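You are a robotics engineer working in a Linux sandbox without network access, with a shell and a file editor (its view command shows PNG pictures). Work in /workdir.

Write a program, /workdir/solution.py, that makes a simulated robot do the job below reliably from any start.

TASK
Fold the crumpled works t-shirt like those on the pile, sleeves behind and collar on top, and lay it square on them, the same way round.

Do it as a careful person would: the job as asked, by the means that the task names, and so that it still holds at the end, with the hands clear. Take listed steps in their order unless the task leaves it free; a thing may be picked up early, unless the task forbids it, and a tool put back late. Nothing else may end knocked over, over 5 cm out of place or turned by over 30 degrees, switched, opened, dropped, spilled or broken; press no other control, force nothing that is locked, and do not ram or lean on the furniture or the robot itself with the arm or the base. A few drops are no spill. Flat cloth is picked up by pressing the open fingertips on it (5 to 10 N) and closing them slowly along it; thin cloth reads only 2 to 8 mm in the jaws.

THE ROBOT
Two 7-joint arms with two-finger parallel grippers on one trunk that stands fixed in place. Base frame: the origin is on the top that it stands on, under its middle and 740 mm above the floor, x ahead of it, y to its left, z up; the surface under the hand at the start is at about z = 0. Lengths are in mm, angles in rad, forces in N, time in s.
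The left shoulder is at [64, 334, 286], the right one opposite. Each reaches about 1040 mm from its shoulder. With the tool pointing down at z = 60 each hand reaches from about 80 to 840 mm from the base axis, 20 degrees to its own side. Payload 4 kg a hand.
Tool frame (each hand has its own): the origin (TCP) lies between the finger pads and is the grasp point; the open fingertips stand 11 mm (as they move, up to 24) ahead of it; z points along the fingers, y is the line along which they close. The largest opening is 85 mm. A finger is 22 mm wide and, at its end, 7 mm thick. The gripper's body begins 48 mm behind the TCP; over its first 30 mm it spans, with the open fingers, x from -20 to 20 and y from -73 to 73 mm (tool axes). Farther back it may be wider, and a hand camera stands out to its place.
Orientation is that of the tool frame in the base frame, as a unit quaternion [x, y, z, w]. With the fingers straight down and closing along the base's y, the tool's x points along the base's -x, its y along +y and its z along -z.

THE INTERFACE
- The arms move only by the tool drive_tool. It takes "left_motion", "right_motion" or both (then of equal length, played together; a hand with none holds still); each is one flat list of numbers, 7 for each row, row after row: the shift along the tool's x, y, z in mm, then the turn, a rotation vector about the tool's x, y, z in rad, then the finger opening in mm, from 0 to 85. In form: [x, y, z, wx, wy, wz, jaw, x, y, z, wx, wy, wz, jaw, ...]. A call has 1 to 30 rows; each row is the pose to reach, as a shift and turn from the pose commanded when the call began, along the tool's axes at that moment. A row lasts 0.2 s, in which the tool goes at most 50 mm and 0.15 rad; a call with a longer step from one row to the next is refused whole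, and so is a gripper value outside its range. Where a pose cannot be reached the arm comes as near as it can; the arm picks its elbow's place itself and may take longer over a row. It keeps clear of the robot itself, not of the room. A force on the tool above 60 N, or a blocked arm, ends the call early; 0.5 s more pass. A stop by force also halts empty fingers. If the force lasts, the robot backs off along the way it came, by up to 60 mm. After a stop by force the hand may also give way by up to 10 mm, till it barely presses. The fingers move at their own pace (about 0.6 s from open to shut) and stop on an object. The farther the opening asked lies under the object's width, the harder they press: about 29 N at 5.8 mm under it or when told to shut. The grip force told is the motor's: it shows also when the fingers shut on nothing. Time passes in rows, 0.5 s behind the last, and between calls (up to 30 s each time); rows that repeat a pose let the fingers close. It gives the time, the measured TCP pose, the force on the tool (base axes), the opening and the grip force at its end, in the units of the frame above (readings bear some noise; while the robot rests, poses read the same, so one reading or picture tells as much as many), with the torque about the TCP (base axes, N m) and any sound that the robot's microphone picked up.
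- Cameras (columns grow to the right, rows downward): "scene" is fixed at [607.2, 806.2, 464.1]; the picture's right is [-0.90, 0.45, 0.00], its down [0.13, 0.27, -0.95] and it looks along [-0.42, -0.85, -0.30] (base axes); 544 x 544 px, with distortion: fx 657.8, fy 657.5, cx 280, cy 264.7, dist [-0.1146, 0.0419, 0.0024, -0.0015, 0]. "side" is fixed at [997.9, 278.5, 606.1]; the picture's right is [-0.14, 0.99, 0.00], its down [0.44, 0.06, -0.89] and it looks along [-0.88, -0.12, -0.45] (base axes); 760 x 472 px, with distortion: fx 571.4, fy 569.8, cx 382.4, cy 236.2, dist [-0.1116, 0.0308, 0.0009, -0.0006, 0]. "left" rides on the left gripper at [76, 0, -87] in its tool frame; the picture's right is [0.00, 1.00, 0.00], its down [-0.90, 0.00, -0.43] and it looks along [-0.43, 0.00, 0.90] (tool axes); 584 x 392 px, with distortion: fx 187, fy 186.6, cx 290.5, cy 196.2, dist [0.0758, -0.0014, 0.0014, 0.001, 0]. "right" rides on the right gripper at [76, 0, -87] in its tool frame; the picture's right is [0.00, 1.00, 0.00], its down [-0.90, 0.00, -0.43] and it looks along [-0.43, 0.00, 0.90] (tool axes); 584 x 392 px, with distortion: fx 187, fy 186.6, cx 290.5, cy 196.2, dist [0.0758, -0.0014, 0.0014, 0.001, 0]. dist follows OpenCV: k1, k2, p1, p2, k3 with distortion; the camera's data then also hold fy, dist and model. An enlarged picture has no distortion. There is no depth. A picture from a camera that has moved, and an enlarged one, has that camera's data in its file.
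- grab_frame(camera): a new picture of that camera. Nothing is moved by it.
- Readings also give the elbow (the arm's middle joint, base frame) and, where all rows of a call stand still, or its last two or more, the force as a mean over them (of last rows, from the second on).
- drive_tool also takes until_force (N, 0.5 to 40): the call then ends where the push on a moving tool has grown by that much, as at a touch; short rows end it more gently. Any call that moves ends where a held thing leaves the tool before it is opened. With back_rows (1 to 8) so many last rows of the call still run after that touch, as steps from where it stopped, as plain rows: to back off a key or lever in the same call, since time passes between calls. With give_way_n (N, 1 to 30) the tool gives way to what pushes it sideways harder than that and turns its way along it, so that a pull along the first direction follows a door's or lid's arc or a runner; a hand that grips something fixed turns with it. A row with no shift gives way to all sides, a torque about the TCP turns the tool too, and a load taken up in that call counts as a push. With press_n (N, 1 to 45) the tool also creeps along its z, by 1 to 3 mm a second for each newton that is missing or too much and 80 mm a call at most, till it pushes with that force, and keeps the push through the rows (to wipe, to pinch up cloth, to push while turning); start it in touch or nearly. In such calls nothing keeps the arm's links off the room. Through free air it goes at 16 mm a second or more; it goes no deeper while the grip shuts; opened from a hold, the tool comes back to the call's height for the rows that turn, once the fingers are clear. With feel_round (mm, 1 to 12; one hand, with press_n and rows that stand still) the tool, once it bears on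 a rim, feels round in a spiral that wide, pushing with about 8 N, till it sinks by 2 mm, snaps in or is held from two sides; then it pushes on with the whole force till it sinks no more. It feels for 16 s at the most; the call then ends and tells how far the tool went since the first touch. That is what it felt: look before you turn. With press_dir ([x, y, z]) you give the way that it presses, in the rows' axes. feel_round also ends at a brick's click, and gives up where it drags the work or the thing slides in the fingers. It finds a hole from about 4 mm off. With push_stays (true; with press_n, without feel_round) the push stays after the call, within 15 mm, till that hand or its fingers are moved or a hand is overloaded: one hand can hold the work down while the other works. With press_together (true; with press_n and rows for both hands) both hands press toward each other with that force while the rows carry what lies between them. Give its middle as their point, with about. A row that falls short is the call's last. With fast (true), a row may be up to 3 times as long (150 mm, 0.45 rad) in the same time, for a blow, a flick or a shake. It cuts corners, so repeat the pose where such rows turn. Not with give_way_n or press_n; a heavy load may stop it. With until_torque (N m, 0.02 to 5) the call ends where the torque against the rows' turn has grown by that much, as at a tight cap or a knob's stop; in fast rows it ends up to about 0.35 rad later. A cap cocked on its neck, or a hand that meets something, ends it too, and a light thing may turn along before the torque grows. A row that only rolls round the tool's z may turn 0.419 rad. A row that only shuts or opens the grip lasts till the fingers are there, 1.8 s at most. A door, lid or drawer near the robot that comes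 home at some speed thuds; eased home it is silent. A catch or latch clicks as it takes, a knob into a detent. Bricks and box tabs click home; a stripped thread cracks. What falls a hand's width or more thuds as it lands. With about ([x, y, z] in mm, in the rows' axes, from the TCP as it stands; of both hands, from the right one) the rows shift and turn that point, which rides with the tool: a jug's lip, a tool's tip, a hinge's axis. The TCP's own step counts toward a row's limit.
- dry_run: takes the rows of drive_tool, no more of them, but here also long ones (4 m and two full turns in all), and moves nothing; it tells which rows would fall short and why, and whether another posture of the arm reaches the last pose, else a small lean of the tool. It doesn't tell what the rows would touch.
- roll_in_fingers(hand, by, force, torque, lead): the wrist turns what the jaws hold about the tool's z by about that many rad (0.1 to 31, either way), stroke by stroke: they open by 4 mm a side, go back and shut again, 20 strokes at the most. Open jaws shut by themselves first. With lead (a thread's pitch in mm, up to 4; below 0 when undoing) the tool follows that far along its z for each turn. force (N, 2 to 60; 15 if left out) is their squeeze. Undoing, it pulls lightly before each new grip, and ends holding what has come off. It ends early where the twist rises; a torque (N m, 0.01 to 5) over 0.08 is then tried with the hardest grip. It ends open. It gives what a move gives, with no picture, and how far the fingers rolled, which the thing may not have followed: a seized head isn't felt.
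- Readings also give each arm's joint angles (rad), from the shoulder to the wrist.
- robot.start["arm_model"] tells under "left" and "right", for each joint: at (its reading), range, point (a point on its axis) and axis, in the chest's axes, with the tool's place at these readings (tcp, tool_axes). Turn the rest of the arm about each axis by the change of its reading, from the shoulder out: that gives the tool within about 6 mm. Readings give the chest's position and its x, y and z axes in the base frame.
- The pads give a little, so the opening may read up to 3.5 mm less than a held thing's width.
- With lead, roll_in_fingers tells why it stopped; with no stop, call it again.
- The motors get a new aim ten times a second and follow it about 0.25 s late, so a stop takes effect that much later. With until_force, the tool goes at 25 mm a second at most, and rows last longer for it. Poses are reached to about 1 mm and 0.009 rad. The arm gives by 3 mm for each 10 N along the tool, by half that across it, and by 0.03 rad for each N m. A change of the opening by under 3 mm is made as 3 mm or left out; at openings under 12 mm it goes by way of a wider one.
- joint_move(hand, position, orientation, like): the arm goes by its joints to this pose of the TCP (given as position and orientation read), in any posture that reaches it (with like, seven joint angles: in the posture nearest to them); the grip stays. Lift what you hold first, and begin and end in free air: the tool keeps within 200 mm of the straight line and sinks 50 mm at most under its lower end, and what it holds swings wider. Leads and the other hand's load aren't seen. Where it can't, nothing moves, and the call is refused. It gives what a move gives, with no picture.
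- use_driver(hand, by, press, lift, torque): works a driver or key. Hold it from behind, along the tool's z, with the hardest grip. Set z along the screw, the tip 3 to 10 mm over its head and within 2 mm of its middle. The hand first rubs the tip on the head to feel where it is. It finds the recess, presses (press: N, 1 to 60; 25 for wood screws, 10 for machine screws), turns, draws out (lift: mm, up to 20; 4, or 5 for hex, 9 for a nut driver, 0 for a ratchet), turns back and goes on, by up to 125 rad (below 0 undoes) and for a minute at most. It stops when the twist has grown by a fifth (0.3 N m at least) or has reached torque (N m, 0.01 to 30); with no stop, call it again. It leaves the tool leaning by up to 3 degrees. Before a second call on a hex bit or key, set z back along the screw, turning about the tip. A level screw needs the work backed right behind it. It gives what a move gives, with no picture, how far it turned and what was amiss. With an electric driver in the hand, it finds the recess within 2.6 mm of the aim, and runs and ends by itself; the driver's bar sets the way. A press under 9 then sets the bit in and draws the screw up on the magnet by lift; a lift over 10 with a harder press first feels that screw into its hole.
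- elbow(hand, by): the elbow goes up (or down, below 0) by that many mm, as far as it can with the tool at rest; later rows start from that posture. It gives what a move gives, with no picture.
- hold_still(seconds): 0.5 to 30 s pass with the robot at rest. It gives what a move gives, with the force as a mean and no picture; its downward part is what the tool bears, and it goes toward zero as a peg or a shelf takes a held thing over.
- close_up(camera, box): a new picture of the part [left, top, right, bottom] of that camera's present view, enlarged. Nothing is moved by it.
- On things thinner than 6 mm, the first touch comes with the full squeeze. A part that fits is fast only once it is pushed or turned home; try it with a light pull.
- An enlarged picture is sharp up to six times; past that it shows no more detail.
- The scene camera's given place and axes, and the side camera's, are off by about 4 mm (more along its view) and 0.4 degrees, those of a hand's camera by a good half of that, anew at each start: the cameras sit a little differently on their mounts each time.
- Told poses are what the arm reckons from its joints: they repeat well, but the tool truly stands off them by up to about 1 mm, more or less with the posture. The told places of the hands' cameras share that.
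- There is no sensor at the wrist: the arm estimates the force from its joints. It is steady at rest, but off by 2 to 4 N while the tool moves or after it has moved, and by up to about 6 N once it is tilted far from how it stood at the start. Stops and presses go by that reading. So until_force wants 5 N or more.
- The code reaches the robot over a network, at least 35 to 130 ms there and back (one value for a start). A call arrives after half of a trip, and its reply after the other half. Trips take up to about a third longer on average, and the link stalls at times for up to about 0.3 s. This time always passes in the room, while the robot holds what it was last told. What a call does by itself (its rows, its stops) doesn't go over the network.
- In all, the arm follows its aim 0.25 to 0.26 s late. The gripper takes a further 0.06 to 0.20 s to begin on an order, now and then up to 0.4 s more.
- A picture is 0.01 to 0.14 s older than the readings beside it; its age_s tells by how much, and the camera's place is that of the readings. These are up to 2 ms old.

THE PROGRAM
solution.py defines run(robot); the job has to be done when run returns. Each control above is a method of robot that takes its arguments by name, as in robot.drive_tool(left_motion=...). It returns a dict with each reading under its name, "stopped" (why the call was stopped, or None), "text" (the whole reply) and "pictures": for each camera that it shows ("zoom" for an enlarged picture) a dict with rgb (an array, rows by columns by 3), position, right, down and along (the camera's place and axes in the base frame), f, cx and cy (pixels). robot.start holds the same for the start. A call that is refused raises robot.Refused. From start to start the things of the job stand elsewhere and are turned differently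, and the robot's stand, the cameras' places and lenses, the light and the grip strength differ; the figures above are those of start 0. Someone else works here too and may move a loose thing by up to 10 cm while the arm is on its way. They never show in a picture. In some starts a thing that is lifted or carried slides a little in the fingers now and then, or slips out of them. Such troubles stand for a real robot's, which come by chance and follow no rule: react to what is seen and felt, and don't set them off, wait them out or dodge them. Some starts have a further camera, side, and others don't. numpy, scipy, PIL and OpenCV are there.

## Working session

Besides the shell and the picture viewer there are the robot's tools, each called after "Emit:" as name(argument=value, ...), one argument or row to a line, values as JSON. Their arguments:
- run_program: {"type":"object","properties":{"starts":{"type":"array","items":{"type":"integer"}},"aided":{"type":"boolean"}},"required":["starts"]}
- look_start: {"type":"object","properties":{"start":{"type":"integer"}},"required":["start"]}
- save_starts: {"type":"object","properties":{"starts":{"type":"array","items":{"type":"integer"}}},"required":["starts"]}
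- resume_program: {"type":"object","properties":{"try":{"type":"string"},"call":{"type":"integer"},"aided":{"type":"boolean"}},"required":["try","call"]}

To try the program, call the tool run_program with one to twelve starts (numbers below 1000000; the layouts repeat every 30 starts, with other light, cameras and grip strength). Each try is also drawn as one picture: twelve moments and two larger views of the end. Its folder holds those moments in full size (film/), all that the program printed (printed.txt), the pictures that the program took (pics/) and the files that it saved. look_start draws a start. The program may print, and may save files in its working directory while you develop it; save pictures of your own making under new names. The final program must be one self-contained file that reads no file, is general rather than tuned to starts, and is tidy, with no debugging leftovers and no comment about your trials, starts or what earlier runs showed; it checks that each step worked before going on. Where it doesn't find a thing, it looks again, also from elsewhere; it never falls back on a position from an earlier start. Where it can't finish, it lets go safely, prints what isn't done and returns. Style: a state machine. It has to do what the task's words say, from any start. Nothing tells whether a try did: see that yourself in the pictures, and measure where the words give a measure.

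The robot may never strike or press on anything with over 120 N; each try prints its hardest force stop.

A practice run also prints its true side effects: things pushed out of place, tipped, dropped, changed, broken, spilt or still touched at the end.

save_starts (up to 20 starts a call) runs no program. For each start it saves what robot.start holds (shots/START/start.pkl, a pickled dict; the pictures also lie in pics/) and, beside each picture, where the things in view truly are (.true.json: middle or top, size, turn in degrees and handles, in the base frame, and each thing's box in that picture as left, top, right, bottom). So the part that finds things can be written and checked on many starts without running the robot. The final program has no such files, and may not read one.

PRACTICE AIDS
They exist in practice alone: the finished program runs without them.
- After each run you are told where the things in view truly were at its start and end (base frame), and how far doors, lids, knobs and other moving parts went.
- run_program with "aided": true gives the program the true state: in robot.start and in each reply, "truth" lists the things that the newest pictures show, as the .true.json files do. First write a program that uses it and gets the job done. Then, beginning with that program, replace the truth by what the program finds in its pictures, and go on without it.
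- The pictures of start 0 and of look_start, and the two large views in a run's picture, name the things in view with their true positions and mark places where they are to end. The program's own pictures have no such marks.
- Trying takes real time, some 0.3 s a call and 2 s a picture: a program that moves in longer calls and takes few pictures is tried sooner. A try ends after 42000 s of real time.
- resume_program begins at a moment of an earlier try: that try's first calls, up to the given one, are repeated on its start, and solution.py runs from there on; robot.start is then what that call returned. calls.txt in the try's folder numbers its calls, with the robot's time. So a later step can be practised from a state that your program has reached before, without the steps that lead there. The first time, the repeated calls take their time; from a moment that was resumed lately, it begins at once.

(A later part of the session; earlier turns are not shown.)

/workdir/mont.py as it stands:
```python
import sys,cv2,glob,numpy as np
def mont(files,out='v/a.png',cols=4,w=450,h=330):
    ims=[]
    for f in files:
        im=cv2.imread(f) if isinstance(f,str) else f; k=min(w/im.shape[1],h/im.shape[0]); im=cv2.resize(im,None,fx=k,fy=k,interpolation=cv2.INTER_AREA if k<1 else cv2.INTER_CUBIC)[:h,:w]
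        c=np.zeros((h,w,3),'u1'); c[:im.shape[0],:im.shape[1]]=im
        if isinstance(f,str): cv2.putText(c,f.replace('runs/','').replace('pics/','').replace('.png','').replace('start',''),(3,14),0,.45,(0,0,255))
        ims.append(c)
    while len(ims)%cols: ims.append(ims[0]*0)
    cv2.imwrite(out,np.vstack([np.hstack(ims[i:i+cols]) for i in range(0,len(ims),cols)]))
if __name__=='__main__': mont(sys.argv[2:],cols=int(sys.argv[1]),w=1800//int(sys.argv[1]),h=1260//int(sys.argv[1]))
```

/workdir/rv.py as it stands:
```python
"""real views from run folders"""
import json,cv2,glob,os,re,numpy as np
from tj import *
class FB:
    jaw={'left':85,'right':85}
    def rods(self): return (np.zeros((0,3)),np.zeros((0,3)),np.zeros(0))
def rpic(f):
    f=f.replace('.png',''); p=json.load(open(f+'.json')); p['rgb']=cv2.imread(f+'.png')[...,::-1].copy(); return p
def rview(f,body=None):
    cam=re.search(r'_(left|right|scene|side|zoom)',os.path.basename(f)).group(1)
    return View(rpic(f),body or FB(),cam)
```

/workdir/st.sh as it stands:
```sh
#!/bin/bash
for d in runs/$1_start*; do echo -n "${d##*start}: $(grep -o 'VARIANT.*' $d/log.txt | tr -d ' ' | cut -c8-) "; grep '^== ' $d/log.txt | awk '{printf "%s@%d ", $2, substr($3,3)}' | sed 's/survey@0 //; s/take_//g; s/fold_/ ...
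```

```bash
cd /workdir; cat prog/b_vision.py
```

```text
class View:
    """A picture, read at points of the room."""

    def __init__(self, picture, body, camera):
        self.picture, self.place = picture, vec(*picture["position"])
        self.rgb = cv2.GaussianBlur(picture["rgb"].astype("f4"), (0, 0), 0.6)
        self.free = np.full(self.rgb.shape[:2], 1e6, "f4")   # how far each pixel sees before it meets the robot
        balls = []
        for i, (start, end, radius) in enumerate(zip(*body.rods())):
            if camera not in HANDS or i // len(Arm.RADII) != HANDS.index(camera) or i % len(Arm.RADII) < 2:
                centres = np.linspace(start, end, int(length(end - start) / 20) + 2)
                balls += [(depth, column, row, radius + 8) for column, row, depth in zip(*self.project(centres))]
        for depth, column, row, radius in sorted(balls, reverse=True):
            if column != -9 and depth > radius:
                cv2.circle(self.free, (int(column), int(row)), int(picture["f"] * radius / depth), float(depth - radius), -1)
        if camera in HANDS:
            rows, columns = np.indices(self.free.shape)
            x, y = np.abs(columns - picture["cx"]) / picture["f"], (rows - picture["cy"]) / picture["f"]
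            self.free[(y > 0.14) & ((x > 0.3) | (y > 0.62) | (body.jaw[camera] < 80))] = 0

    def project(self, points):
        picture = self.picture
        x, y, depth = ((points - self.place) @ vec(*picture[axis]) for axis in ("right", "down", "along"))
        depth = np.maximum(depth, 1e-3)
        x, y = x / depth, y / depth
        r2 = np.minimum(x * x + y * y, 9)
        k1, k2, p1, p2, k3 = picture.get("dist", (0,) * 5)
        radial = 1 + r2 * (k1 + r2 * (k2 + r2 * k3))
        column = picture["f"] * (x * radial + 2 * p1 * x * y + p2 * (r2 + 2 * x * x)) + picture["cx"]
        row = picture.get("fy", picture["f"]) * (y * radial + p1 * (r2 + 2 * y * y) + 2 * p2 * x * y) + picture["cy"]
        return np.where(r2 < 6, column, -9).astype("f4"), np.where(r2 < 6, row, -9).astype("f4"), depth

    def inside(self, points):
        """How far points lie inside the field of view."""
        column, row, depth = self.project(points)
        rows, columns = self.free.shape
        return np.minimum.reduce([column, columns - column, row, rows - row]) * depth / self.picture["f"]

    def read(self, points):
        """The colours at a grid of points, and which of them are in sight."""
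        column, row, depth = self.project(points)
        free = cv2.remap(self.free, column, row, cv2.INTER_NEAREST, borderValue=0)
        return cv2.remap(self.rgb, column, row, cv2.INTER_LINEAR, borderMode=cv2.BORDER_REPLICATE), free > depth


def is_blue(rgb):
    red, green, blue = np.moveaxis(rgb, -1, 0)
    return ((blue - red) / (blue + red + 12) > 0.17) & (blue > 1.08 * green)


class Map:
    """What some views show on a level grid over a site."""

    def __init__(self, views, site, u_range, v_range, pitch=2.0, height=6.0):
        self.site, self.pitch = site, pitch
        self.u, self.v = np.meshgrid(*(np.arange(low, high + 1.0, pitch) for low, high in (u_range, v_range)))
        self.points = site.at(self.u, self.v, height(site.at(self.u, self.v)) if callable(height) else height)
        colours, seen = map(np.array, zip(*(view.read(self.points) for view in views)))
        count = np.maximum(seen.sum(0), 1)
        self.seen = seen.any(0)
        self.rgb = (colours * seen[..., None]).sum(0) / count[..., None]
        self.blue = ndimage.binary_opening((is_blue(colours) & seen).sum(0) > 0.6 * count)
        self.cloth = ndimage.binary_fill_holes(ndimage.binary_closing(self.blue, iterations=2) | self.blue)
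        self.bare = self.seen & ~self.cloth

    def largest(self, mask, least_area=0.0):
        labels, count = ndimage.label(mask)
        areas = np.bincount(labels.ravel())[1:] * self.pitch ** 2
        if count == 0 or areas.max() < least_area:
            return None
        return labels == 1 + np.argmax(areas)

    def outmost(self, mask, way):
        """The middle of the mask's end in that direction, and the way from there into the cloth."""
        points = self.points[mask]
        reach = points @ way
        end = points[reach > reach.max() - 5].mean(0)
        return at_height(end, 0), unit(at_height(points[length(points - end) < 55].mean(0) - end - way, 0))


class Pile:
    """The folded shirts: a rectangle with sloping shoulders and a collar."""

    def __init__(self, site, width=280.0, long=362.0, top=38.0):
        self.site, self.width, self.long, self.top = site, width, long, top

    def outside(self, points):
        """How far points lie outside the pile's rectangle; below 0 inside it."""
        u, v = self.site.of(points)
        u, v = np.abs(u) - self.width / 2, np.abs(v) - self.long / 2
        return np.hypot(np.maximum(u, 0), np.maximum(v, 0)) + np.minimum(np.maximum(u, v), 0)

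    def off_sight(self, eye, points):
        """How far the lines of sight through these points pass from the pile."""
        rays = (points - eye) / np.maximum(eye[2] - points[..., 2:], 1)
        return np.minimum(*(self.outside(eye + rays * (eye[2] - z)) for z in (0, self.top)))

    def surface(self, points):
        """The height of cloth that is draped over the pile."""
        return 6 + self.top * np.clip(1 - self.outside(points) / 50, 0, 1)

    def outline(self):
        u, v = self.width / 2, self.long / 2
        half = [(u, -v), (u, v - 35), (0.52 * u, v), (0.3 * u, v - 14)]
        return self.site.at(*np.array(half + [(-a, b) for a, b in half[::-1]]).T)

    def rim(self, offset):
        """Evenly spaced points all round the outline, that far outside it."""
        corners = self.outline()
        return np.vstack([np.linspace(a, b, int(length(b - a) / 10) + 2)[1:-1] + offset * np.cross(unit(b - a), UP)
                          for a, b in zip(corners, np.roll(corners, -1, axis=0))])

    @staticmethod
    def search(views):
        """The place in these views that looks most like the pile, or None."""
        chart = Map(views, Site(LEVEL, 0.0), (-700, 1100), (-1000, 1000), 8.0, 30.0)
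        evidence = chart.cloth.astype("f4") - chart.bare
        u, v = np.meshgrid(*[np.arange(-256, 257, 8.0)] * 2)
        best = (0.72, None)
        for angle in np.arange(0, PI, PI / 24):
            outside = Pile(Site(LEVEL, angle)).outside(np.dstack([u, v, 0 * u]))
            inner, ring = (outside < -8) & (outside > -50), (outside > 14) & (outside < 45)
            scores = cv2.filter2D(evidence, -1, (inner / inner.sum() - ring / ring.sum()).astype("f4") / 2, borderType=cv2.BORDER_CONSTANT)
            if scores.max() > best[0]:
                best = (scores.max(), Pile(Site(chart.points.reshape(-1, 3)[scores.argmax()], angle)))
        return best[1]

    def refit(self, view, either_way=False):
        """Fits the outline to a view from above; gives the fitted pile, or None if it does not show."""
        chart = Map([view], self.site, (-300, 300), (-330, 330), 2.0, self.top - 6)
        evidence = cv2.GaussianBlur(chart.cloth.astype("f4") - chart.bare, (0, 0), 1.5)

        def shaped(values):
            return Pile(self.site.shifted(values[0], values[1], values[2] / 200), *values[3:], self.top)

        def score(values):
            u, v = self.site.of(np.stack([shaped(values).rim(offset) for offset in (-9, -1)]))
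            inner, outer = ndimage.map_coordinates(evidence, [(v + 330) / 2, (u + 300) / 2], order=1).mean(1)
            return (inner - outer) / 2

        blob = chart.largest(ndimage.binary_opening(chart.cloth & (self.outside(chart.points) < 60), iterations=8), 50000)
        if blob is None:
            return None
        (u, v), sides, degrees = cv2.minAreaRect(np.c_[chart.u[blob], chart.v[blob]].astype("f4"))
        rough, fits = vec(u, v, 50 * wrap(4 * np.radians(degrees)), self.width, self.long), []
        for half_turns in range(1 + either_way):
            values = rough + (0, 0, 200 * PI * half_turns, 0, 0)
            for size in (6, 6, 3, 3, 1.5, 1.5, 0.7):
                for change in size * np.eye(5):
                    values = max((values, values + change, values - change), key=score)
            fits.append(values)
        values = max(fits, key=score)
        if score(values) > 0.45:
            return shaped(values)
        return shaped(rough) if not either_way and np.abs(sorted(sides) - rough[3:]).max() < 50 else None


class Bench:
    """The bench's front edge and its back panel, which run along the pile's u axis."""

    PANEL_HEIGHT = 470.0

    def __init__(self, view, pile):
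        self.site = pile.site
        chart = Map([view], self.site, (-200, 200), (-700, 900), 6.0, 0.0)
        tint = np.log((chart.rgb[..., :1] + 4) / (chart.rgb[..., 1:] + 4))
        bare = chart.seen & ~ndimage.binary_dilation(chart.cloth, iterations=3)
        usual = np.median(tint[bare & (np.abs(chart.v - pile.long / 2) < 150)], axis=0)
        strange = (bare & (length(tint - usual) > 0.1)).sum(1) > 0.6 * bare.sum(1) - ~chart.seen.any(1)
        v = chart.v[:, 0]
        self.front = max(v[strange & (v < -pile.long / 2)], default=v[0]) + 3
        self.back = min(v[strange & (v > pile.long / 2 + 60)], default=v[-1]) - 3

    def inside(self, points):
        v = self.site.of(points)[1]
        return np.minimum(v - self.front, self.back - 30 - v)

    def off_panel(self, points):
        return np.maximum(self.back - 30 - self.site.of(points)[1], points[..., 2] - self.PANEL_HEIGHT)
```

```bash
cd /workdir; sed -n 1,290p prog/c_job.py
```

```text
class Shirt:
    """The measures of the t-shirt, in mm."""

    HALF_BODY = 225.0
    DIAGONAL = 740.0          # between the pinches at a sleeve's tip and at the opposite corner of the hem
    SPAN = 690.0              # between the pinches at the tips of both sleeves
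    HEM_DROP = 495.0          # how far the hem hangs under the held sleeves
    LOWER_PART = 300.0        # from the hem to the cross fold
    COLLAR_DROP = 355.0       # how far the collar hangs under the held cross fold
    SIDE_HOLDS = vec(22, 228)  # from the cross fold to the pinches on the side fold
    SLEEVE_DROP = 490.0       # how far the far sleeve hangs under the held side fold


AHEAD, ACROSS = heading(0.0), heading(PI / 2)


class Job:
    """The state machine: each state does one step, checks it and gives the next state."""

    TIME_LIMIT = 400.0
    MISHAP_LIMIT = 8
    HANG_HEIGHT = 850.0
    SHOW_HEIGHT = 570.0
    HALF_FOLD_AT = (-115.0, -190.0)

    def __init__(self, robot):
        self.body = Body(robot)
        self.arms = self.body.arms
        self.bench = self.home = self.pile = self.station = None
        self.first_hand, self.first_way = None, -0.5
        self.span = self.drop = self.lobe_place = self.hem_hand = None
        self.poor_holds = 0
        self.undone = ["the shirt is not folded and on the pile"]

    def run(self):
        state, mishaps = self.survey, 0
        while state:
            try:
                state = state()
            except (Mishap, self.body.robot.Refused) as mishap:
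                print("Set back:", mishap)
                mishaps += 1
                closing = state in (self.give_up, self.return_pile, self.finish)
                state = (None if state == self.finish else self.finish) if closing else self.recover
            late = self.body.reading["time"] > self.TIME_LIMIT or mishaps > self.MISHAP_LIMIT
            if late and state in (self.recover, self.pick_up, self.take_lowest):
                state = self.give_up
        print("Not done: " + "; ".join(self.undone) if self.undone else "The shirt lies folded on the pile.")

    # Room and reach

    def room(self, points, pile=None):
        """The distance from points on the bench to the nearest edge or thing."""
        fixtures = [(LEVEL, 95)] + [(at_height(arm.shoulder, 0), 50) for arm in self.arms.values()]
        return np.minimum.reduce([self.bench.inside(points), (pile or self.pile).outside(points),
                                  *(length((points - centre)[..., :2]) - radius for centre, radius in fixtures)])

    def reach(self, hand, points):
        """How far points lie inside the ring in which that hand can pinch upright."""
        distance = length((points - self.arms[hand].shoulder)[..., :2])
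        return np.minimum(distance - 245, 770 - distance)

    def ease(self, poses):
        """The least margin of these poses of the hands: of reach, and from the robot and the back panel."""
        margins, links = [], []
        for hand, wish in poses.items():
            axes, elbow, _, strain = self.arms[hand].stance(wish)
            starts, ends = self.arms[hand].links(wish[:3], axes, elbow)
            links.append((starts[:, None], ends[:, None]))
            margins += [np.min(gap(*links[-1], *Body.MAST) - Arm.RADII[:, None] - Body.MAST_RADII),
                        np.min(self.bench.off_panel(np.linspace(starts, ends, 5)) - Arm.RADII), 100 - 3000 * strain]
        if len(links) == 2:
            margins.append(np.min(gap(*links[0], links[1][0][:, 0], links[1][1][:, 0]) - Arm.RADII[:, None] - Arm.RADII))
        return min(margins)

    def ease_of(self, ways):
        return min(self.ease(dict(zip(ways, poses))) for poses in zip(*ways.values()))

    def headroom(self, hand, points):
        """The margin of that hand when it holds something up at these points."""
        distance, nearest = length((points - self.arms[hand].shoulder)[..., :2]), np.interp(points[..., 2], [300, 500, 800], [150, 290, 400])
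        return np.minimum.reduce([distance - nearest, 800 - distance, self.bench.off_panel(points) - 50, points[..., 0] - 150])

    def best_spot(self, margins, angles=(0.0,)):
        """The spot ahead of the robot, and the direction there, whose least margin is greatest."""
        points = Site(LEVEL, 0.0).at(*np.mgrid[200:601:10, -400:401:10].reshape(2, -1))
        merits = np.array([np.min(margins(points, heading(angle)), axis=0) for angle in angles])
        i, j = np.unravel_index(np.argmax(merits), merits.shape)
        return points[j], heading(angles[i])

    def waiting(self, hand):
        """A pose out on the hand's own side."""
        arm = self.arms[hand]
        poses = [pose(at_height(arm.shoulder + 390 * heading(angle), 330), 0.0) for angle in SIDE[hand] * vec(0.35, 0.1, -0.15)]
        return max(poses, key=lambda wish: min(self.ease({hand: wish}), 60))

    def raised(self, hand, height):
        """The hand's present pose, lifted to that height if it is lower."""
        return self.body.offset(hand, max(0, height - self.body.tip(hand)[2]) * UP)

    def hands_along(self, way):
        """The hands in their order along that direction."""
        return sorted(HANDS, key=lambda hand: self.arms[hand].shoulder @ way)

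    def upright(self, hand, tip, closing, tilt=LEVEL):
        """A pose whose fingers close along the given direction."""
        return pose(tip, self.arms[hand].easier_yaw(tip, bearing(closing) + PI / 2), tilt)

    def facing(self, hand, tip, way, tilt=LEVEL):
        """A pose with the camera that way, as nearly as the wrist allows."""
        out = self.arms[hand].outward(tip)
        return pose(tip, out + np.clip(wrap(bearing(way) - out), -1.7, 1.7), tilt)

    def overhead(self, hand, centre, wide_way, height=440.0):
        """A pose from which the hand's camera sees the bench round a point."""
        wish = self.upright(hand, at_height(centre, height), wide_way)
        for _ in range(3):
            axes = self.arms[hand].stance(wish)[0]
            eye, sight = wish[:3] + axes @ (76, 0, -111), axes @ (-0.09, 0, 1)
            wish[:2] += 0.6 * (centre - eye + sight * eye[2] / sight[2])[:2]
        return wish

    def nearest_hand(self, point):
        return max((hand for hand in HANDS if hand not in self.body.holding), key=lambda hand: self.reach(hand, point))

    def fixed_views(self):
        return [self.body.view(camera) for camera in ("scene", "side") if camera in self.body.robot.start["pictures"]]

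    # The ways of the three drapes

    def spread_ways(self, pile, span=Shirt.SPAN, drop=Shirt.HEM_DROP):
        """Lays the shirt over the pile, hem first, and ends with the sleeves as far apart as there is room."""
        site, hem = pile.site, 10 - pile.long / 2
        for last in np.arange(span / 2, 190, -25):
            stops = [(span / 2, hem - 10, drop + pile.top + 40, 0), (span / 2, hem - 10, drop + pile.top, 0),
                     (span / 2, hem + 330, drop + pile.top - 330, 0.5), (last, hem + 450, 75, 0.8)]
            ways = {hand: [self.upright(hand, site.at(side * u, v, z), site.v, tilt * site.v) for u, v, z, tilt in stops]
                    for side, hand in zip((-1, 1), self.hands_along(site.u))}
            if self.ease({hand: way[-1] for hand, way in ways.items()}) > 20:
                break
        return ways

    def half_fold_ways(self, pile, span=2 * Shirt.HALF_BODY - 30):
        """Lays the shirt down collar first, so that its lower part comes to lie underneath."""
        site, ways = pile.site.shifted(*self.HALF_FOLD_AT), {}
        for side, hand in zip((-1, 1), self.hands_along(site.u)):
            fold = site.at(side * span / 2, 0)
            tips = [site.at(side * span / 2, 360, Shirt.COLLAR_DROP + pile.top + 5), fold + (12 + pile.surface(fold)) * UP]
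            ways[hand] = [self.upright(hand, tip, site.v) for tip in tips]
        return ways

    def side_fold_ways(self, pile):
        """Lays the far sleeve and side on the pile, and the shirt's front back over them."""
        site, half, ways = pile.site, pile.width / 2, {}
        stops = [(half - 245, Shirt.SLEEVE_DROP + 55, 0), (half - 245, Shirt.SLEEVE_DROP + 5, 0), (half + 10, 275, 0.6), (0, 118, 0.6), (8 - half, 26, 0.6)]
        for along, hand in zip(Shirt.SIDE_HOLDS + (2, 5), self.hands_along(site.v)):
            ways[hand] = [pose(site.at(u, along - pile.long / 2, pile.top + z), bearing(-site.v), tilt * site.u) for u, z, tilt in stops]
        return ways

    def choose_station(self):
        """Where the pile has to stand for both hands to work on it: at home if that will do."""
        site = self.home.site
        distance = max(length((site.at(self.home.width / 2, 22 - self.home.long / 2) - arm.shoulder)[:2]) for arm in self.arms.values())
        shift = 0.0 if 940 < distance < 1015 else 970 - distance
        return Pile(site.shifted(shift, 0), self.home.width, self.home.long, self.home.top)

    # Steps that several states use

    def look_at_pile(self, either_way=False):
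        """Measures where the pile stands; gives the view."""
        site = self.pile.site
        hand = self.nearest_hand(site.origin)
        for height, wide_way in ((420, site.v), (470, site.u)):
            self.body.move({hand: [self.overhead(hand, site.origin, wide_way, height)]}, jaw=85)
            view = self.body.view(hand)
            pile = self.pile.refit(view, either_way)
            if pile:
                self.pile = pile
                return view
        raise Mishap("the pile does not show where it was")

    def push_pile(self, goal):
        """Slides the pile there with two fingertips at its side, and looks whether it has come."""
        for _ in range(4):
            site = self.pile.site
            u, v = site.of(goal.origin)
            if max(abs(u), abs(v)) < 22:
                return True
            way, distance, half = (np.sign(u) * site.u, abs(u), self.pile.width / 2) if abs(u) > abs(v) else (np.sign(v) * site.v, abs(v), self.pile.long / 2)
            tilt = 0.6 * (way @ unit(site.origin) > 0.3)
            hand = self.nearest_hand(site.origin + (distance / 2 - half - 400 * tilt) * way)
            start = site.origin - (half + 7 - 25 * tilt) * way
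            wish = self.upright(hand, start, np.cross(UP, way), tilt * way)
            self.body.move({hand: [wish + pose(200 * UP - 30 * way, 0), wish + pose(-30 * way, 0)]}, jaw=85)
            self.body.move({hand: [wish + pose(distance * way, 0)]}, step=22)
            self.body.move({hand: [wish + pose((distance - 35) * way, 0), wish + pose((distance - 35) * way + 200 * UP, 0)]})
            self.pile.site = Site(site.origin + distance * way, site.angle)
            self.look_at_pile()
        return False

    def loose_cloth(self, chart):
        """The largest piece of cloth on the bench beside the pile."""
        mask = chart.largest(chart.cloth & (self.pile.outside(chart.points) > 22) & (self.bench.inside(chart.points) > -20), 2500)
        if mask is None:
            raise Mishap("no cloth shows where the shirt should lie")
        return mask

    def pinch_tip(self, hand, guess, way, height=270.0):
        """Looks for the end of the lying cloth in that direction and pinches it; gives where it lay."""
        for _ in range(3):
            self.body.move({hand: [self.facing(hand, at_height(guess + 20 * way, height), way)]}, jaw=85)
            chart = Map([self.body.view(hand)], Site(guess, bearing(way)), (-260, 240), (-190, 190))
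            tip, inward = chart.outmost(self.loose_cloth(chart), way)
            if length(tip - guess) < 150 or self.room(tip) < 25:
                if self.room(tip + 20 * inward) < 25 or self.reach(hand, tip + 20 * inward) < -60:
                    raise Mishap("the tip of the cloth lies out of reach")
                if self.body.pinch({hand: self.facing(hand, tip + 20 * inward, -inward)}, 45):
                    return tip
            guess = tip
        raise Mishap("the fingers got no hold of the tip")

    def lower_edge(self, view, site, long):
        """Places along a site's v axis, and how high over each the hanging cloth ends."""
        z, v = np.mgrid[10:500:5, -long:long + 1:5]
        points = site.at(0 * v, v, z)
        colours, seen = view.read(points)
        labels, count = ndimage.label(ndimage.binary_opening(is_blue(colours) & seen & (self.pile.off_sight(view.place, points) > 15)))
        if count == 0:
            raise Mishap("no shirt hangs from the hands")
        cloth = labels == 1 + np.argmax(np.bincount(labels.ravel())[1:])
        return v[0], np.where(cloth, z, 500).min(0)

    def between_hands(self):
        return length(self.body.tip("left") - self.body.tip("right"))

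    def holds(self, site, u, z, places):
        """Poses of hands that hold the cloth out along a site's v axis."""
        return {hand: self.facing(hand, site.at(u, v, z), SIDE[hand] * site.v + site.u) for hand, v in places.items()}

    @staticmethod
    def ways_of(stops):
        return {hand: [stop[hand] for stop in stops] for hand in HANDS}

    def stretch(self, longest):
        """Draws the held cloth taut; gives the distance between the hands then."""
        left, right = map(self.body.tip, HANDS)
        pull = unit(left - right) * (longest - length(left - right)) / 2
        self.body.feel({hand: [self.body.offset(hand, SIDE[hand] * pull)] for hand in HANDS}, 6)
        return self.between_hands()

    def look_down(self, hand, centre, wide_way):
        """Lifts both open hands off the cloth and looks at it with one."""
        body, idle = self.body, other(hand)
        clear = {h: body.offset(h, 130 * UP - 30 * body.tool(h)[1][:, 2]) for h in HANDS}
        body.move({hand: [clear[hand], self.overhead(hand, centre, wide_way)], idle: [clear[idle], self.waiting(idle)]}, jaw=85)
        body.raise_elbows()
        return body.view(hand)

    # States

    def survey(self):
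        """Finds the pile, its height and the bench's edges."""
        body = self.body
        body.move({hand: [body.offset(hand, (500 - body.tip(hand)[2]) * UP)] for hand in HANDS})
        views = self.fixed_views()
        for angles in ((-0.3, 0.5), (1.3,), (2.1,)):
            for hand in HANDS:
                for angle in SIDE[hand] * vec(*angles):
                    body.swing(hand, pose(at_height(self.arms[hand].shoulder + 370 * heading(angle), 540), angle, 0.3 * heading(angle)))
                    views.append(body.view(hand))
            self.pile = Pile.search(views)
            if self.pile:
                break
        else:
            self.undone.append("no pile was found")
            return self.finish
        self.look_at_pile(either_way=True)
        site = self.pile.site
        hand = self.nearest_hand(site.origin)
        wish = self.upright(hand, site.at(0, 0, 100), site.u)
        body.move({hand: [wish + pose(200 * UP, 0), wish]}, jaw=0)
        if body.feel({hand: [wish - pose(90 * UP, 0)]}, 6):
            self.pile.top = body.tip(hand)[2]
        body.move({hand: [wish + pose(200 * UP, 0)]}, jaw=85)
        view = self.look_at_pile()
        self.bench = Bench(view, self.pile)
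        self.home = Pile(self.pile.site, self.pile.width, self.pile.long, self.pile.top)
        self.station = self.choose_station()
```

```bash
cd /workdir; sed -n 291,540p prog/c_job.py; cat prog/d_debug.py
```

```text
        self.first_hand = self.hands_along(self.pile.site.u)[0]
        for hand in HANDS:
            body.swing(hand, self.waiting(hand))
        return self.pick_up

    def pick_up(self):
        """Pinches the lying shirt at a tip of its rim."""
        body, hand, site = self.body, self.first_hand, self.pile.site
        spot, _ = self.best_spot(lambda points, _: [self.room(points), *(self.reach(h, points) for h in HANDS)])
        body.move({hand: [self.overhead(hand, spot, site.u)], other(hand): [self.waiting(other(hand))]}, jaw=85)
        chart = Map([body.view(hand), body.view(other(hand)), *self.fixed_views()], site, (-900, 450), (self.bench.front, self.bench.back), 4.0, 15.0)
        mask = self.loose_cloth(chart)
        for angle in (0, 0.8, -0.8, 1.6, -1.6, 2.4, -2.4):
            way = heading(site.angle + self.first_way + angle)
            tip, _ = chart.outmost(mask, way)
            if self.room(tip) > 35 and self.reach(hand, tip) > -20:
                break
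        else:
            raise Mishap("the shirt lies out of reach")
        self.pinch_tip(hand, tip, way)
        return self.take_lowest

    def hanging_length(self, holder):
        """Measures with the other hand's camera, held low and level, how far the shirt hangs from this one."""
        body, hand = self.body, other(holder)
        top = body.tip(holder)
        sight = unit(at_height(top - self.waiting(hand)[:3], 0))
        poses = [self.upright(hand, at_height(top - 380 * way, 130), way, 0.9 * way) for way in map(heading, bearing(sight) + vec(0, -0.3, 0.3, -0.6, 0.6))]
        body.move({hand: [max(poses, key=lambda wish: min(self.ease({hand: wish}), 40))]})
        view = body.view(hand)
        _, edge = self.lower_edge(view, Site(top, bearing(top - view.place)), 150)
        return top[2] - edge.min()

    def take_lowest(self):
        """Hangs the shirt from one hand, trails its lowest tip on the bench and pinches that with the other."""
        body = self.body
        holder, = body.holding
        taker = other(holder)
        spot, way = self.best_spot(lambda points, way: [
            self.room(points, self.station), self.room(points + 130 * way, self.station), self.reach(taker, points) + 70,
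            self.headroom(holder, points + 390 * way + 500 * UP) + 60, self.headroom(holder, points - 160 * way + self.HANG_HEIGHT * UP) + 60,
            length(points - 160 * way - at_height(self.arms[taker].shoulder, 0)) - 140],
            SIDE[holder] * np.arange(0.9, 1.7, 0.1))
        start = self.facing(holder, spot - 160 * way + self.HANG_HEIGHT * UP, AHEAD)
        aside = start + pose(150 * way, 0)
        body.move({holder: [self.raised(holder, 200), aside - pose(300 * UP, 0), aside], taker: [self.raised(taker, 200), self.waiting(taker)]}, jaw=85)
        if length(self.pile.site.origin - self.station.site.origin) > 35:
            self.push_pile(self.station.site)
            body.move({taker: [self.waiting(taker)]})
        body.move({holder: [start]}, step=25)
        hung = min(self.hanging_length(holder), Shirt.DIAGONAL + 50)
        body.move({holder: [pose(at_height(start, hung + 85), start[3])], taker: [self.waiting(taker)]})
        body.move({holder: [self.facing(holder, spot + 390 * way + (hung - 270) * UP, way)]})
        body.raise_elbows()
        self.pinch_tip(taker, spot, -way)
        return self.examine

    def examine(self):
        """Draws the shirt taut before the scene camera; its lower edge tells what the hands hold."""
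        body, scene = self.body, self.body.view("scene")

        def margins(points, way):
            across = np.cross(UP, way)
            marks = [points + v * across + z * UP for v, z in ((-230, 70), (230, 70), (0, 300))]
            return [*(self.headroom(hand, points + SIDE[hand] * 370 * across + self.SHOW_HEIGHT * UP) + 50 for hand in HANDS),
                    *map(scene.inside, marks), *(self.pile.off_sight(scene.place, mark) for mark in marks),
                    300 * (np.abs(unit((points - scene.place) * (1, 1, 0)) @ way) - 0.5), 50 + self.room(points) / 5,
                    75 - np.abs(points @ ACROSS) / 8 - 50 * abs(way @ ACROSS)]

        spot, way = self.best_spot(margins, np.arange(-0.8, 0.9, 0.1))
        site, width = Site(spot, bearing(way)), self.between_hands()
        tops = self.holds(site, 0, self.SHOW_HEIGHT, {hand: SIDE[hand] * width / 2 for hand in HANDS})
        body.move({hand: [self.raised(hand, 250), top] for hand, top in tops.items()})
        body.raise_elbows()
        self.span = self.stretch(Shirt.DIAGONAL + 70) - 15
        v, edge = self.lower_edge(body.view("scene"), site, 380)
        drops = self.SHOW_HEIGHT - edge
        low = drops > drops.max() - 45
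        ends = dict(zip(HANDS, v[low][[-1, 0]]))
        rises = {hand: drops.max() - np.interp(end + 50 * SIDE[hand], v, drops) for hand, end in ends.items()}
        gentle, steep = sorted(HANDS, key=rises.get)
        if self.span > Shirt.SPAN - 90 and rises[gentle] > 250 and np.ptp(v[low]) > 370:
            self.drop = np.median(drops[low])
            return self.spread
        if self.span > Shirt.SPAN - 50 and rises[gentle] < 120 and rises[steep] > 145:
            self.drop, self.lobe_place, self.hem_hand = drops.max(), ends[steep] - 35 * SIDE[steep], steep
            return self.take_sleeve
        return self.drop_one_hold

    def drop_one_hold(self):
        """Lets the shirt swing down from one hand, to start over from the other."""
        body = self.body
        self.poor_holds += 1
        hand = body.holding[self.poor_holds % 2 if self.span > Shirt.SPAN - 50 else 0]
        spot, _ = self.best_spot(lambda points, _: [self.room(points) - 40, *(self.headroom(h, points + self.SHOW_HEIGHT * UP) for h in HANDS)])
        body.move(self.ways_of([self.holds(Site(spot, 0.0), 0, self.SHOW_HEIGHT, {hand: SIDE[hand] * 240, other(hand): -SIDE[hand] * 30})]))
        body.let_go([hand])
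        return self.take_lowest

    def take_sleeve(self):
        """With the diagonal held, trails the free sleeve on the bench; the hand that has the hem changes to it."""
        body, hem_hand, sleeve_hand = self.body, self.hem_hand, other(self.hem_hand)
        places = {hand: SIDE[hand] * self.span / 2 - self.lobe_place for hand in HANDS}
        stops = [(55, self.drop + 30), (-90, self.drop - 55), (-160, self.drop - 130)]
        spot, way = self.best_spot(lambda points, way: [
            self.room(points + 30 * way), self.room(points - 120 * way), self.reach(hem_hand, points) + 40,
            self.bench.inside(points - 160 * way + places[sleeve_hand] * np.cross(UP, way)) + 230,
            *(self.headroom(hand, points + u * way + v * np.cross(UP, way) + z * UP) + 100 for hand, v in places.items() for u, z in stops)],
            np.arange(-0.2, 0.21, 0.1))
        site = Site(spot, bearing(way))
        ways = self.ways_of([self.holds(site, u, z, places) for u, z in stops])
        body.move({hand: way[:1] for hand, way in ways.items()}, step=32)
        ways[hem_hand] += self.holds(site, -175, 70, {hem_hand: places[hem_hand] - 50 * SIDE[hem_hand]}).values()
        ways[sleeve_hand] += self.holds(site, -160, self.drop - 150, {sleeve_hand: places[sleeve_hand] - 100 * SIDE[sleeve_hand]}).values()
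        body.move({hand: way[1:] for hand, way in ways.items()}, step=32)
        body.let_go([hem_hand])
        body.move({hem_hand: [body.offset(hem_hand, 120 * UP)]})
        self.pinch_tip(hem_hand, spot + 25 * way, unit(way + 0.45 * SIDE[hem_hand] * site.v))
        return self.examine

    def spread(self):
        """Lays the shirt over the pile by its sleeves."""
        body, ways = self.body, self.spread_ways(self.pile, self.span, self.drop)
        body.move({hand: way[:1] for hand, way in ways.items()}, rest=2)
        body.raise_elbows()
        body.move({hand: way[1:] for hand, way in ways.items()}, step=40)
        body.let_go(HANDS)
        return self.fold_across

    def find_seams(self, views):
        """The places on the side seams where the cross fold ends."""
        site = self.pile.site
        chart = Map(views, site, (-360, 360), (-280, 260))
        shirt, v = chart.largest(chart.cloth, 100000), chart.v[:, 0]
        edges = {side: 0 * v if shirt is None else np.where(shirt, side * chart.u, 0).max(1) for side in (-1, 1)}
        beside = [v[ndimage.minimum_filter1d(edge, 9) > self.pile.width / 2 + 22] for edge in edges.values()]
        if any(len(rows) < 100 or rows[0] > -40 for rows in beside):
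            raise Mishap("the shirt does not lie open over the pile")
        fold = min(rows[0] for rows in beside) - 8 + Shirt.LOWER_PART
        return [site.at(side * (np.median(edge[np.abs(v - fold) < 20]) - 14), fold) for side, edge in edges.items()]

    def fold_across(self):
        """Lifts the shirt by its side seams and lays it down with its lower part underneath."""
        body, site = self.body, self.pile.site
        hands = self.hands_along(site.u)
        for _ in range(3):
            body.move({hand: [body.offset(hand, 70 * UP - 110 * site.v), self.upright(hand, site.at(u, -10, 290), site.v)]
                       for hand, u in zip(hands, (-230, 150))}, jaw=85)
            body.raise_elbows()
            seams = self.find_seams([body.view(hand) for hand in hands])
            spots = {hand: self.upright(hand, seam, site.v) for hand, seam in zip(hands, seams)}
            if body.pinch(spots, 50):
                break
        else:
            raise Mishap("the fingers got no hold of the side seams")
        ways = self.half_fold_ways(self.pile, min(length(seams[0] - seams[1]), 400))
        body.move({hand: [body.offset(hand, 250 * UP), way[0]] for hand, way in ways.items()})
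        ways = self.half_fold_ways(self.pile, self.stretch(2 * Shirt.HALF_BODY + 5))
        body.move({hand: way[1:] for hand, way in ways.items()})
        body.let_go(HANDS, 40)
        return self.fold_sides

    def find_logo(self, chart):
        """The points of the print on the shirt's front, or None."""
        inner = ndimage.binary_erosion(chart.cloth, iterations=6)
        if not inner.any():
            return None
        red = chart.rgb[..., 0]
        bright = inner & (red > 1.9 * np.median(red[inner]) + 10)
        words = chart.largest(ndimage.binary_dilation(bright, iterations=6), 5000)
        return None if words is None else words & bright

    def fold_sides(self):
        """Lifts the halved shirt by a side fold and lays it on the pile with both sides and sleeves behind."""
        body, site = self.body, self.pile.site.shifted(*self.HALF_FOLD_AT)
        hands, half = self.hands_along(site.v), self.pile.width / 2
        for _ in range(3):
            view = self.look_down(hands[1], site.at(-70, 150), site.u)
            chart = Map([view], site, (-400, 240), (-80, 400), height=self.pile.surface)
            logo = self.find_logo(chart)
            if logo is None:
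                self.first_hand, self.first_way = self.hands_along(site.u)[1], PI
                raise Mishap("the shirt lies front down")
            u = np.clip(np.percentile(chart.u[logo], 1) + 95, -30, 30) - half
            fold = np.min(chart.v[chart.largest(chart.cloth) & (np.abs(chart.u - u) < 12)])
            spots = {hand: pose(site.at(u, fold + along), bearing(-site.v)) for hand, along in zip(hands, Shirt.SIDE_HOLDS)}
            body.move({hand: [spot + pose(250 * UP, 0)] for hand, spot in spots.items()})
            if body.pinch(spots, 50):
                break
        else:
            raise Mishap("the fingers got no hold of the side fold")
        ways = self.side_fold_ways(self.pile)
        body.move({hand: [body.offset(hand, 300 * UP), way[0]] for hand, way in ways.items()}, rest=3)
        body.move({hand: way[1:] for hand, way in ways.items()}, step=30)
        body.let_go(HANDS, 28)
        body.move({hand: [body.offset(hand, -50 * body.tool(hand)[1][:, 2])] for hand in HANDS}, step=25)
        return self.inspect

    def inspect(self):
        """Compares the folded shirt with the pile under it."""
        site = self.pile.site
        view = self.look_down(self.nearest_hand(site.origin), site.origin, site.v)
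        chart = Map([view], site, (-300, 300), (-330, 330), height=self.pile.top + 15)
        if self.find_logo(chart) is not None:
            self.undone = []
        return self.return_pile

    def recover(self):
        """Goes on from one hand that still has the shirt, or else from the shirt as it lies."""
        body = self.body
        if self.home is None:
            return self.survey
        body.holding = [hand for hand in body.holding if body.has_cloth(hand)][-1:]
        free = [hand for hand in HANDS if hand not in body.holding]
        body.let_go(free)
        body.move({hand: [self.raised(hand, 250)] for hand in free})
        return self.take_lowest if body.holding else self.pick_up

    def give_up(self):
        """Puts the shirt down on the bench."""
        body = self.body
        if body.holding:
            spot, _ = self.best_spot(lambda points, _: [self.room(points)])
            body.let_go(body.holding[1:] or [other(body.holding[0])])
            hand, = body.holding
            body.move({other(hand): [self.waiting(other(hand))], hand: [self.facing(hand, spot + 600 * UP, AHEAD)]})
            body.move({hand: [self.facing(hand, spot + 110 * UP, AHEAD)]})
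            body.let_go([hand])
        return self.return_pile if self.home else self.finish

    def return_pile(self):
        if length(self.pile.site.origin - self.home.site.origin) > 30 and not self.push_pile(self.home.site):
            self.undone.append("the pile is not back in its place")
        return self.finish

    def finish(self):
        """Opens the hands and lifts them clear."""
        body = self.body
        body.holding = []
        body.move({hand: [self.raised(hand, 330)] for hand in HANDS}, jaw=85)
        return None


def run(robot):
    Job(robot).run()


# ---------------- development wrapper ----------------
def run(robot):
    import sys, time, traceback, functools
    mock = type(robot).__name__ == 'Mock'
    if not mock:
        sys.stdout = open('log.txt', 'w', buffering=1)
    np.set_printoptions(precision=2, suppress=True, linewidth=200)
    t0 = time.time(); T = {}; count = [0]
    def absorb(d):
        for t in d.get('truth') or []:
            if t['name'] == 'works t-shirt': T['s'] = t
            elif t['name'].startswith('folded') and t['centre'][2] > 20: T['p'] = t
    class Proxy:
        Refused = robot.Refused; start = robot.start
        def __getattr__(self, name):
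            def call(**kw):
                try: d = getattr(robot, name)(**kw)
                except robot.Refused as e:
                    print('   REFUSED', name, e); raise
                count[0] += 1; absorb(d)
                if name in ('grab_frame', 'close_up'):
                    s = T.get('s'); print(f"   #{count[0]} pic {kw['camera']}", *((s['own_corners'], s['neck'], s.get('lies_open'), s['top_z'], T.get('p', {}).get('centre'), T.get('p', {}).get('yaw')) if s and d.get('truth') else ()))
                    return d
                opts = {k: v for k, v in kw.items() if k in ('press_n', 'until_force', 'hand', 'by')}; n = len(kw.get('left_motion') or kw.get('right_motion') or []) // 7
                line = f"   #{count[0]} {name[:5]} {n} {opts or ''} t={d['time']} real={time.time()-t0:.0f}"
                for h in HANDS:
                    if h + '_motion' in kw or kw.get('hand') == h:
                        p = vec(*d[h + '_position']) + 24 * Rotation.from_quat(d[h + '_orientation']).as_matrix()[:, 2]; q = d[h + '_joint angles']
                        line += f" | {h[0]} {p.round().astype(int).tolist()} w{d[h+'_width']} F{np.round(d[h+'_ft_force']).astype(int).tolist()} q{np.round(q,1).tolist()}"
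                        if name == 'elbow': line += f" elbow {d[h + '_elbow']} ideal {job.arms[h].stance(job.body.pose(h))[1].round()}"
                print(line)
                if d['stopped']: print('      STOP', d['stopped'])
                for l in d['text'].split('\n'):
                    if l and not l.startswith(('time', 'left', 'right', 'chest', 'truth', 'stopped', 'stops so far')): print('      text:', l[:250])
                if DEV['spy'] and not mock and name == 'drive_tool' and job.body.holding and n > 9 and 'until_force' not in kw:
                    self.grab_frame(camera='side' if 'side' in robot.start['pictures'] else 'scene')
                return d
            return call
    def show(x):
        if isinstance(x, Pile): return f'Pile({x.site.origin[:2]},{np.degrees(x.site.angle):.1f},{x.width:.0f}x{x.long:.0f},{x.top:.0f})'
        if isinstance(x, (list, tuple)): return '(' + ', '.join(map(show, x)) + ')'
        if isinstance(x, dict): return '{' + ', '.join(f'{k}: {show(v)}' for k, v in x.items()) + '}'
        if isinstance(x, np.ndarray): return str(x) if x.size < 10 else str(x[::3]) if x.ndim == 1 and x.dtype == int and x.min() > 0 else f'<{x.sum():.0f}>'
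        if isinstance(x, float): return f'{x:.1f}'
        return getattr(x, '__name__', None) or (str(x) if isinstance(x, (str, int, bool, type(None), np.bool_)) else type(x).__name__)
    def spy(cls, name, state=False):
        f = getattr(cls, name)
        @functools.wraps(f)
        def g(*a, **k):
            if state:
                print(f"== {name} t={job.body.reading['time']} span={show(job.span)} drop={job.drop} at={show(job.lobe_place)} holding={job.body.holding} pile={show(job.pile)}")
                if job.body.reading['time'] > DEV['cap'] and name in ('pick_up', 'take_lowest', 'take_sleeve', 'drop_one_hold') or name in DEV['stop'] or name == 'return_pile' and job.body.reading['time'] > DEV['cap'] + 70: raise KeyboardInterrupt
                if mock: robot.mark(name)
            if state and mock: print('  HELD', robot.report())
            r = f(*a, **k)
            if name == 'examine' and 's' in T:
                C = np.array(T['s']['own_corners']); tips = [job.body.tip(h) for h in HANDS]; D = np.array([length(C - p) for p in tips]); held = set(D.argmin(1)) if D.min(1).max() < 110 else set()
                drop = tips[0][2] - C[:, 2]; want = job.drop_one_hold
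                if held == {2, 3} and drop[:2].min() > 400: want = job.spread
                free = 3 if 2 in held else 2
                if held in ({0, 2}, {1, 3}) and drop[free] > 340: want = job.take_sleeve
                print(f'  ORACLE near {D.round()} drop {drop.round()} vision {r.__name__} truth {want.__name__} span={job.span:.0f} drop={job.drop} at={job.lobe_place}'.replace('\n', ''))
                if DEV['oracle'] and want.__name__ != r.__name__ and want.__name__ != 'drop_one_hold':
                    r = want; job.drop = drop[:2].mean() if want.__name__ == 'spread' else drop[free]
                    job.lobe_place = (C[free] - (tips[0] + tips[1]) / 2) @ unit(tips[0] - tips[1])
            if name in ('find_seams', 'find_logo') and not mock: print('  TRUTH', T)
            if not state: print(f'  {name}{show(a[1:])} -> {show(r)}')
            return r
        setattr(cls, name, g)
    for name in STATES: spy(Job, name, True)
    for cls, names in ((Job, SPIED), (Body, 'pinch'), (Pile, 'refit'), (Map, 'outmost')):
        for name in names.split(): spy(cls, name)
    job = Job(Proxy()); absorb(robot.start)
    variant = int(robot.start['pictures']['left']['rgb'].astype(int).sum())
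    try:
        prepare(job, variant, robot)
        job.run()
    except KeyboardInterrupt: print('CAPPED')
    except Exception: traceback.print_exc(file=sys.stdout)
    if job.bench: print('bench', job.bench.front, job.bench.back, 'home', show(job.home), 'station', show(job.station))


STATES = 'survey pick_up take_lowest examine drop_one_hold take_sleeve spread fold_across fold_sides inspect recover give_up return_pile finish'.split()
SPIED = 'best_spot hanging_length pinch_tip stretch find_seams find_logo push_pile'
DEV = dict(cap=190, spy=True, stop=(), oracle=False)


def prepare(job, variant, robot):
    Shirt.SIDE_HOLDS = vec(22, (225, 248)[variant % 2]); print('VARIANT', Shirt.SIDE_HOLDS)
    if type(robot).__name__ == 'Mock': robot.prepare(job, globals())
```

```bash
cd /workdir; ./st.sh 013 | cut -c1-600; cat an.py | head -80
```

```text
30: [22.248.] pick_up@45 lowest@63 examine@99 sleeve@110 examine@129 spread@138 across@149 sides@174 inspect@202 return_pile@207 finish@227 real=8563
     Set back: the hands did not get there (None)
31: [22.225.] pick_up@46 lowest@62 examine@107 sleeve@116 examine@136 spread@147 across@158 sides@179 inspect@209 return_pile@213 finish@230 real=8639
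     Set back: the hands did not get there (None)
32: [22.225.] pick_up@46 lowest@61 recover@71 lowest@74 examine@98 sleeve@107 examine@124 spread@132 across@142 sides@170 inspect@201 return_pile@207 finish@207 real=8544
     Set back: no shirt hangs from the hands
33: [22.248.] pick_up@46 lowest@60 examine@98 sleeve@107 examine@128 spread@137 across@149 sides@170 inspect@201 return_pile@205 finish@216 real=8567
34: [22.225.] pick_up@42 lowest@57 examine@92 sleeve@101 examine@121 spread@130 across@142 sides@163 inspect@191 return_pile@198 finish@220 real=8295
     Set back: the hands did not get there (None)
37: [22.225.] pick_up@46 lowest@60 examine@85 drop_one_hold@92 lowest@96 examine@127 sleeve@134 examine@151 spread@161 across@170 sides@196 inspect@230 return_pile@235 finish@235 real=8919
38: [22.225.] pick_up@43 lowest@58 examine@82 sleeve@90 examine@107 spread@116 across@127 sides@147 inspect@180 return_pile@185 finish@185 real=8457
39: [22.225.] pick_up@46 lowest@60 examine@86 sleeve@96 examine@114 spread@124 across@135 sides@158 inspect@191 return_pile@197 finish@197 real=8094
41: [22.225.] pick_up@45 lowest@61 examine@90 sleeve@99 examine@117 spread@127 across@139 sides@159 inspect@188 return_pile@193 finish@193 real=7876
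42: [22.225.] pick_up@44 lowest@58 recover@67 lowest@70 recover@78 lowest@80 examine@105 sleeve@113 examine@132 spread@141 across@154 sides@173 inspect@202 return_pile@208 finish@208 real=8178
     Set back: no shirt hangs from the hands
     Set back: no shirt hangs from the hands
53: [22.248.] pick_up@46 lowest@61 recover@82 lowest@85 recover@93 lowest@96 recover@104 lowest@107 recover@116 lowest@119 recover@128 lowest@131 recover@140 lowest@142 recover@151 lowest@154 recover@164 lowest@166 give_up@175 return_pile@183 finish@194 real=8609
     Set back: the pile does not show where it was
     text: the left forearm leant on something, up to 4 N
     Set back: no shirt hangs from the hands
     Set back: no shirt hangs from the hands
     Set back: no shirt hangs from the hands
     Set back: no shirt hangs from the hands
     Set back: no shirt hangs from the hands
     Set back: no shirt hangs from the hands
     Set back: no shirt hangs from the hands
     Set back: no shirt hangs from the hands
     Not done: the shirt is not folded and on the pile
56: [22.225.] pick_up@44 lowest@59 recover@78 lowest@80 recover@88 lowest@90 recover@99 lowest@101 recover@110 lowest@112 recover@121 lowest@124 recover@132 lowest@134 examine@160 sleeve@171 examine@190 spread@199 across@211 sides@230 inspect@259 return_pile@264 real=10212
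     Set back: the pile does not show where it was
     Set back: no shirt hangs from the hands
     Set back: no shirt hangs from the hands
     Set back: no shirt hangs from the hands
     Set back: no shirt hangs from the hands
     Set back: no shirt hangs from the hands
     CAPPED
"""analysis helpers for real runs"""
from rv import *
from mont import mont
import ast
def parse(run,s):
    """list of events: (state, kind, data)"""
    d=f'runs/{run}_start{s}'; L=open(d+'/log.txt').read().split('\n'); st=None; out=[]; t=0; n={}
    files=[f for f in sorted(glob.glob(d+'/pics/*.png')) if not os.path.basename(f).startswith('000')]; k=0
    for l in L:
        if l.startswith('== '): st=l.split()[1]; n[st]=n.get(st,0)+1
        m=re.search(r' t=([0-9.]+)',l)
        if m: t=float(m.group(1))
        m=re.match(r'\s+#(\d+) pic (\w+)(.*)',l)
        if m:
            f=files[k]; k+=1; tr=None
            nums=re.findall(r'-?\d+\.?\d*',m.group(3))
            if len(nums)>=17: v=np.array(nums,float); tr=dict(C=v[:12].reshape(4,3),neck=v[12:15],top=v[16],pile=v[17:20] if len(v)>=21 else None,yaw=v[20] if len(v)>=21 else None)
            out.append(dict(state=st,n=n[st],cam=m.group(2),f=f,t=t,tr=tr,call=int(m.group(1))))
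    return out
def pilesite(ev,upto):
    p=[e['tr'] for e in ev[:upto+1] if e['tr'] and e['tr']['pile'] is not None][-1]
    return Site(p['pile'],np.radians(p['yaw']))
def ortho(e,site,ur,vr,h,pitch=1.0,label='',more=(),grid=True,gain=1.5):
    ch=Map([rview(x['f']) for x in (e,*more)],site,ur,vr,pitch,h)
    im=np.clip(ch.rgb*gain,0,255).astype('u1')[::-1,:,::-1].copy(); P=lambda u,v:(int(round((u-ur[0])/pitch)),int(round((vr[1]-v)/pitch)))
    if grid:
        for u in range(-1000,1001,100):
            for v in range(-1000,1001,100): cv2.drawMarker(im,P(u,v),(0,0,255),0,5)
        for a in (-143,143):
            for b in (-186,186): cv2.drawMarker(im,P(a,b),(0,255,255),0,15)
    if e['tr']:
        for nm,p in zip(['H0','H1','S2','S3','N'],[*e['tr']['C'],e['tr']['neck']]): cv2.circle(im,P(*site.of(p)),3,(0,255,0),-1); cv2.putText(im,nm,P(*site.of(p)),0,.45,(0,255,0))
    cv2.putText(im,label,(5,18),0,.6,(0,0,255),2); return im
def blocks(run,s):
    txt=open(f'runs/{run}_start{s}/log.txt').read(); return [(b.split()[0],b.split('\n')) for b in txt.split('== ')[1:]]
def nums(l): return np.array(re.findall(r'-?\d+\.?\d*(?:e-?\d+)?',l),float)
def tips(l): return {h:np.array(ast.literal_eval(m.group(1)),float) for h in 'lr' for m in [re.search(r'\| '+h+r' (\[.*?\])',l)] if m}
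def truth_of(l):
    m=re.match(r'\s+#(\d+) pic (\w+)(.*)',l)
    if m and len(nums(m.group(3)))>=17: v=nums(m.group(3)); return np.vstack([v[:12].reshape(4,3),v[12:15]])
def tipviews(run,starts,state,gain=1.5,half=160):
    ims=[]
    for s in starts:
        ev=parse(run,s); L=open(f'runs/{run}_start{s}/log.txt').read().split('\n')
        for i,l in enumerate(L):
            if l.startswith('  outmost'):
                c=[int(m.group(1)) for x in L[:i] for m in [re.match(r'\s+#(\d+) pic',x)] if m][-1]; e=[e for e in ev if e['call']==c][0]
                if e['state']!=state or e['cam'] not in HANDS: continue
                v=nums(l.split('>,')[1]); way,tip,inw=v[:3],v[3:6],v[6:9]; site=Site(tip,bearing(way)-PI/2)
                im=ortho(e,site,(-half,half),(-half*1.4,half*.6),4.,1.0,f"{s}.{e['n']}",grid=False,gain=gain)
                P=lambda p:(int(site.of(p)[0]+half),int(half*.6-site.of(p)[1])); cv2.circle(im,P(tip),3,(0,0,255),-1); cv2.circle(im,P(tip+20*inw),8,(0,255,255),1); ims.append(im)
    return ims
```

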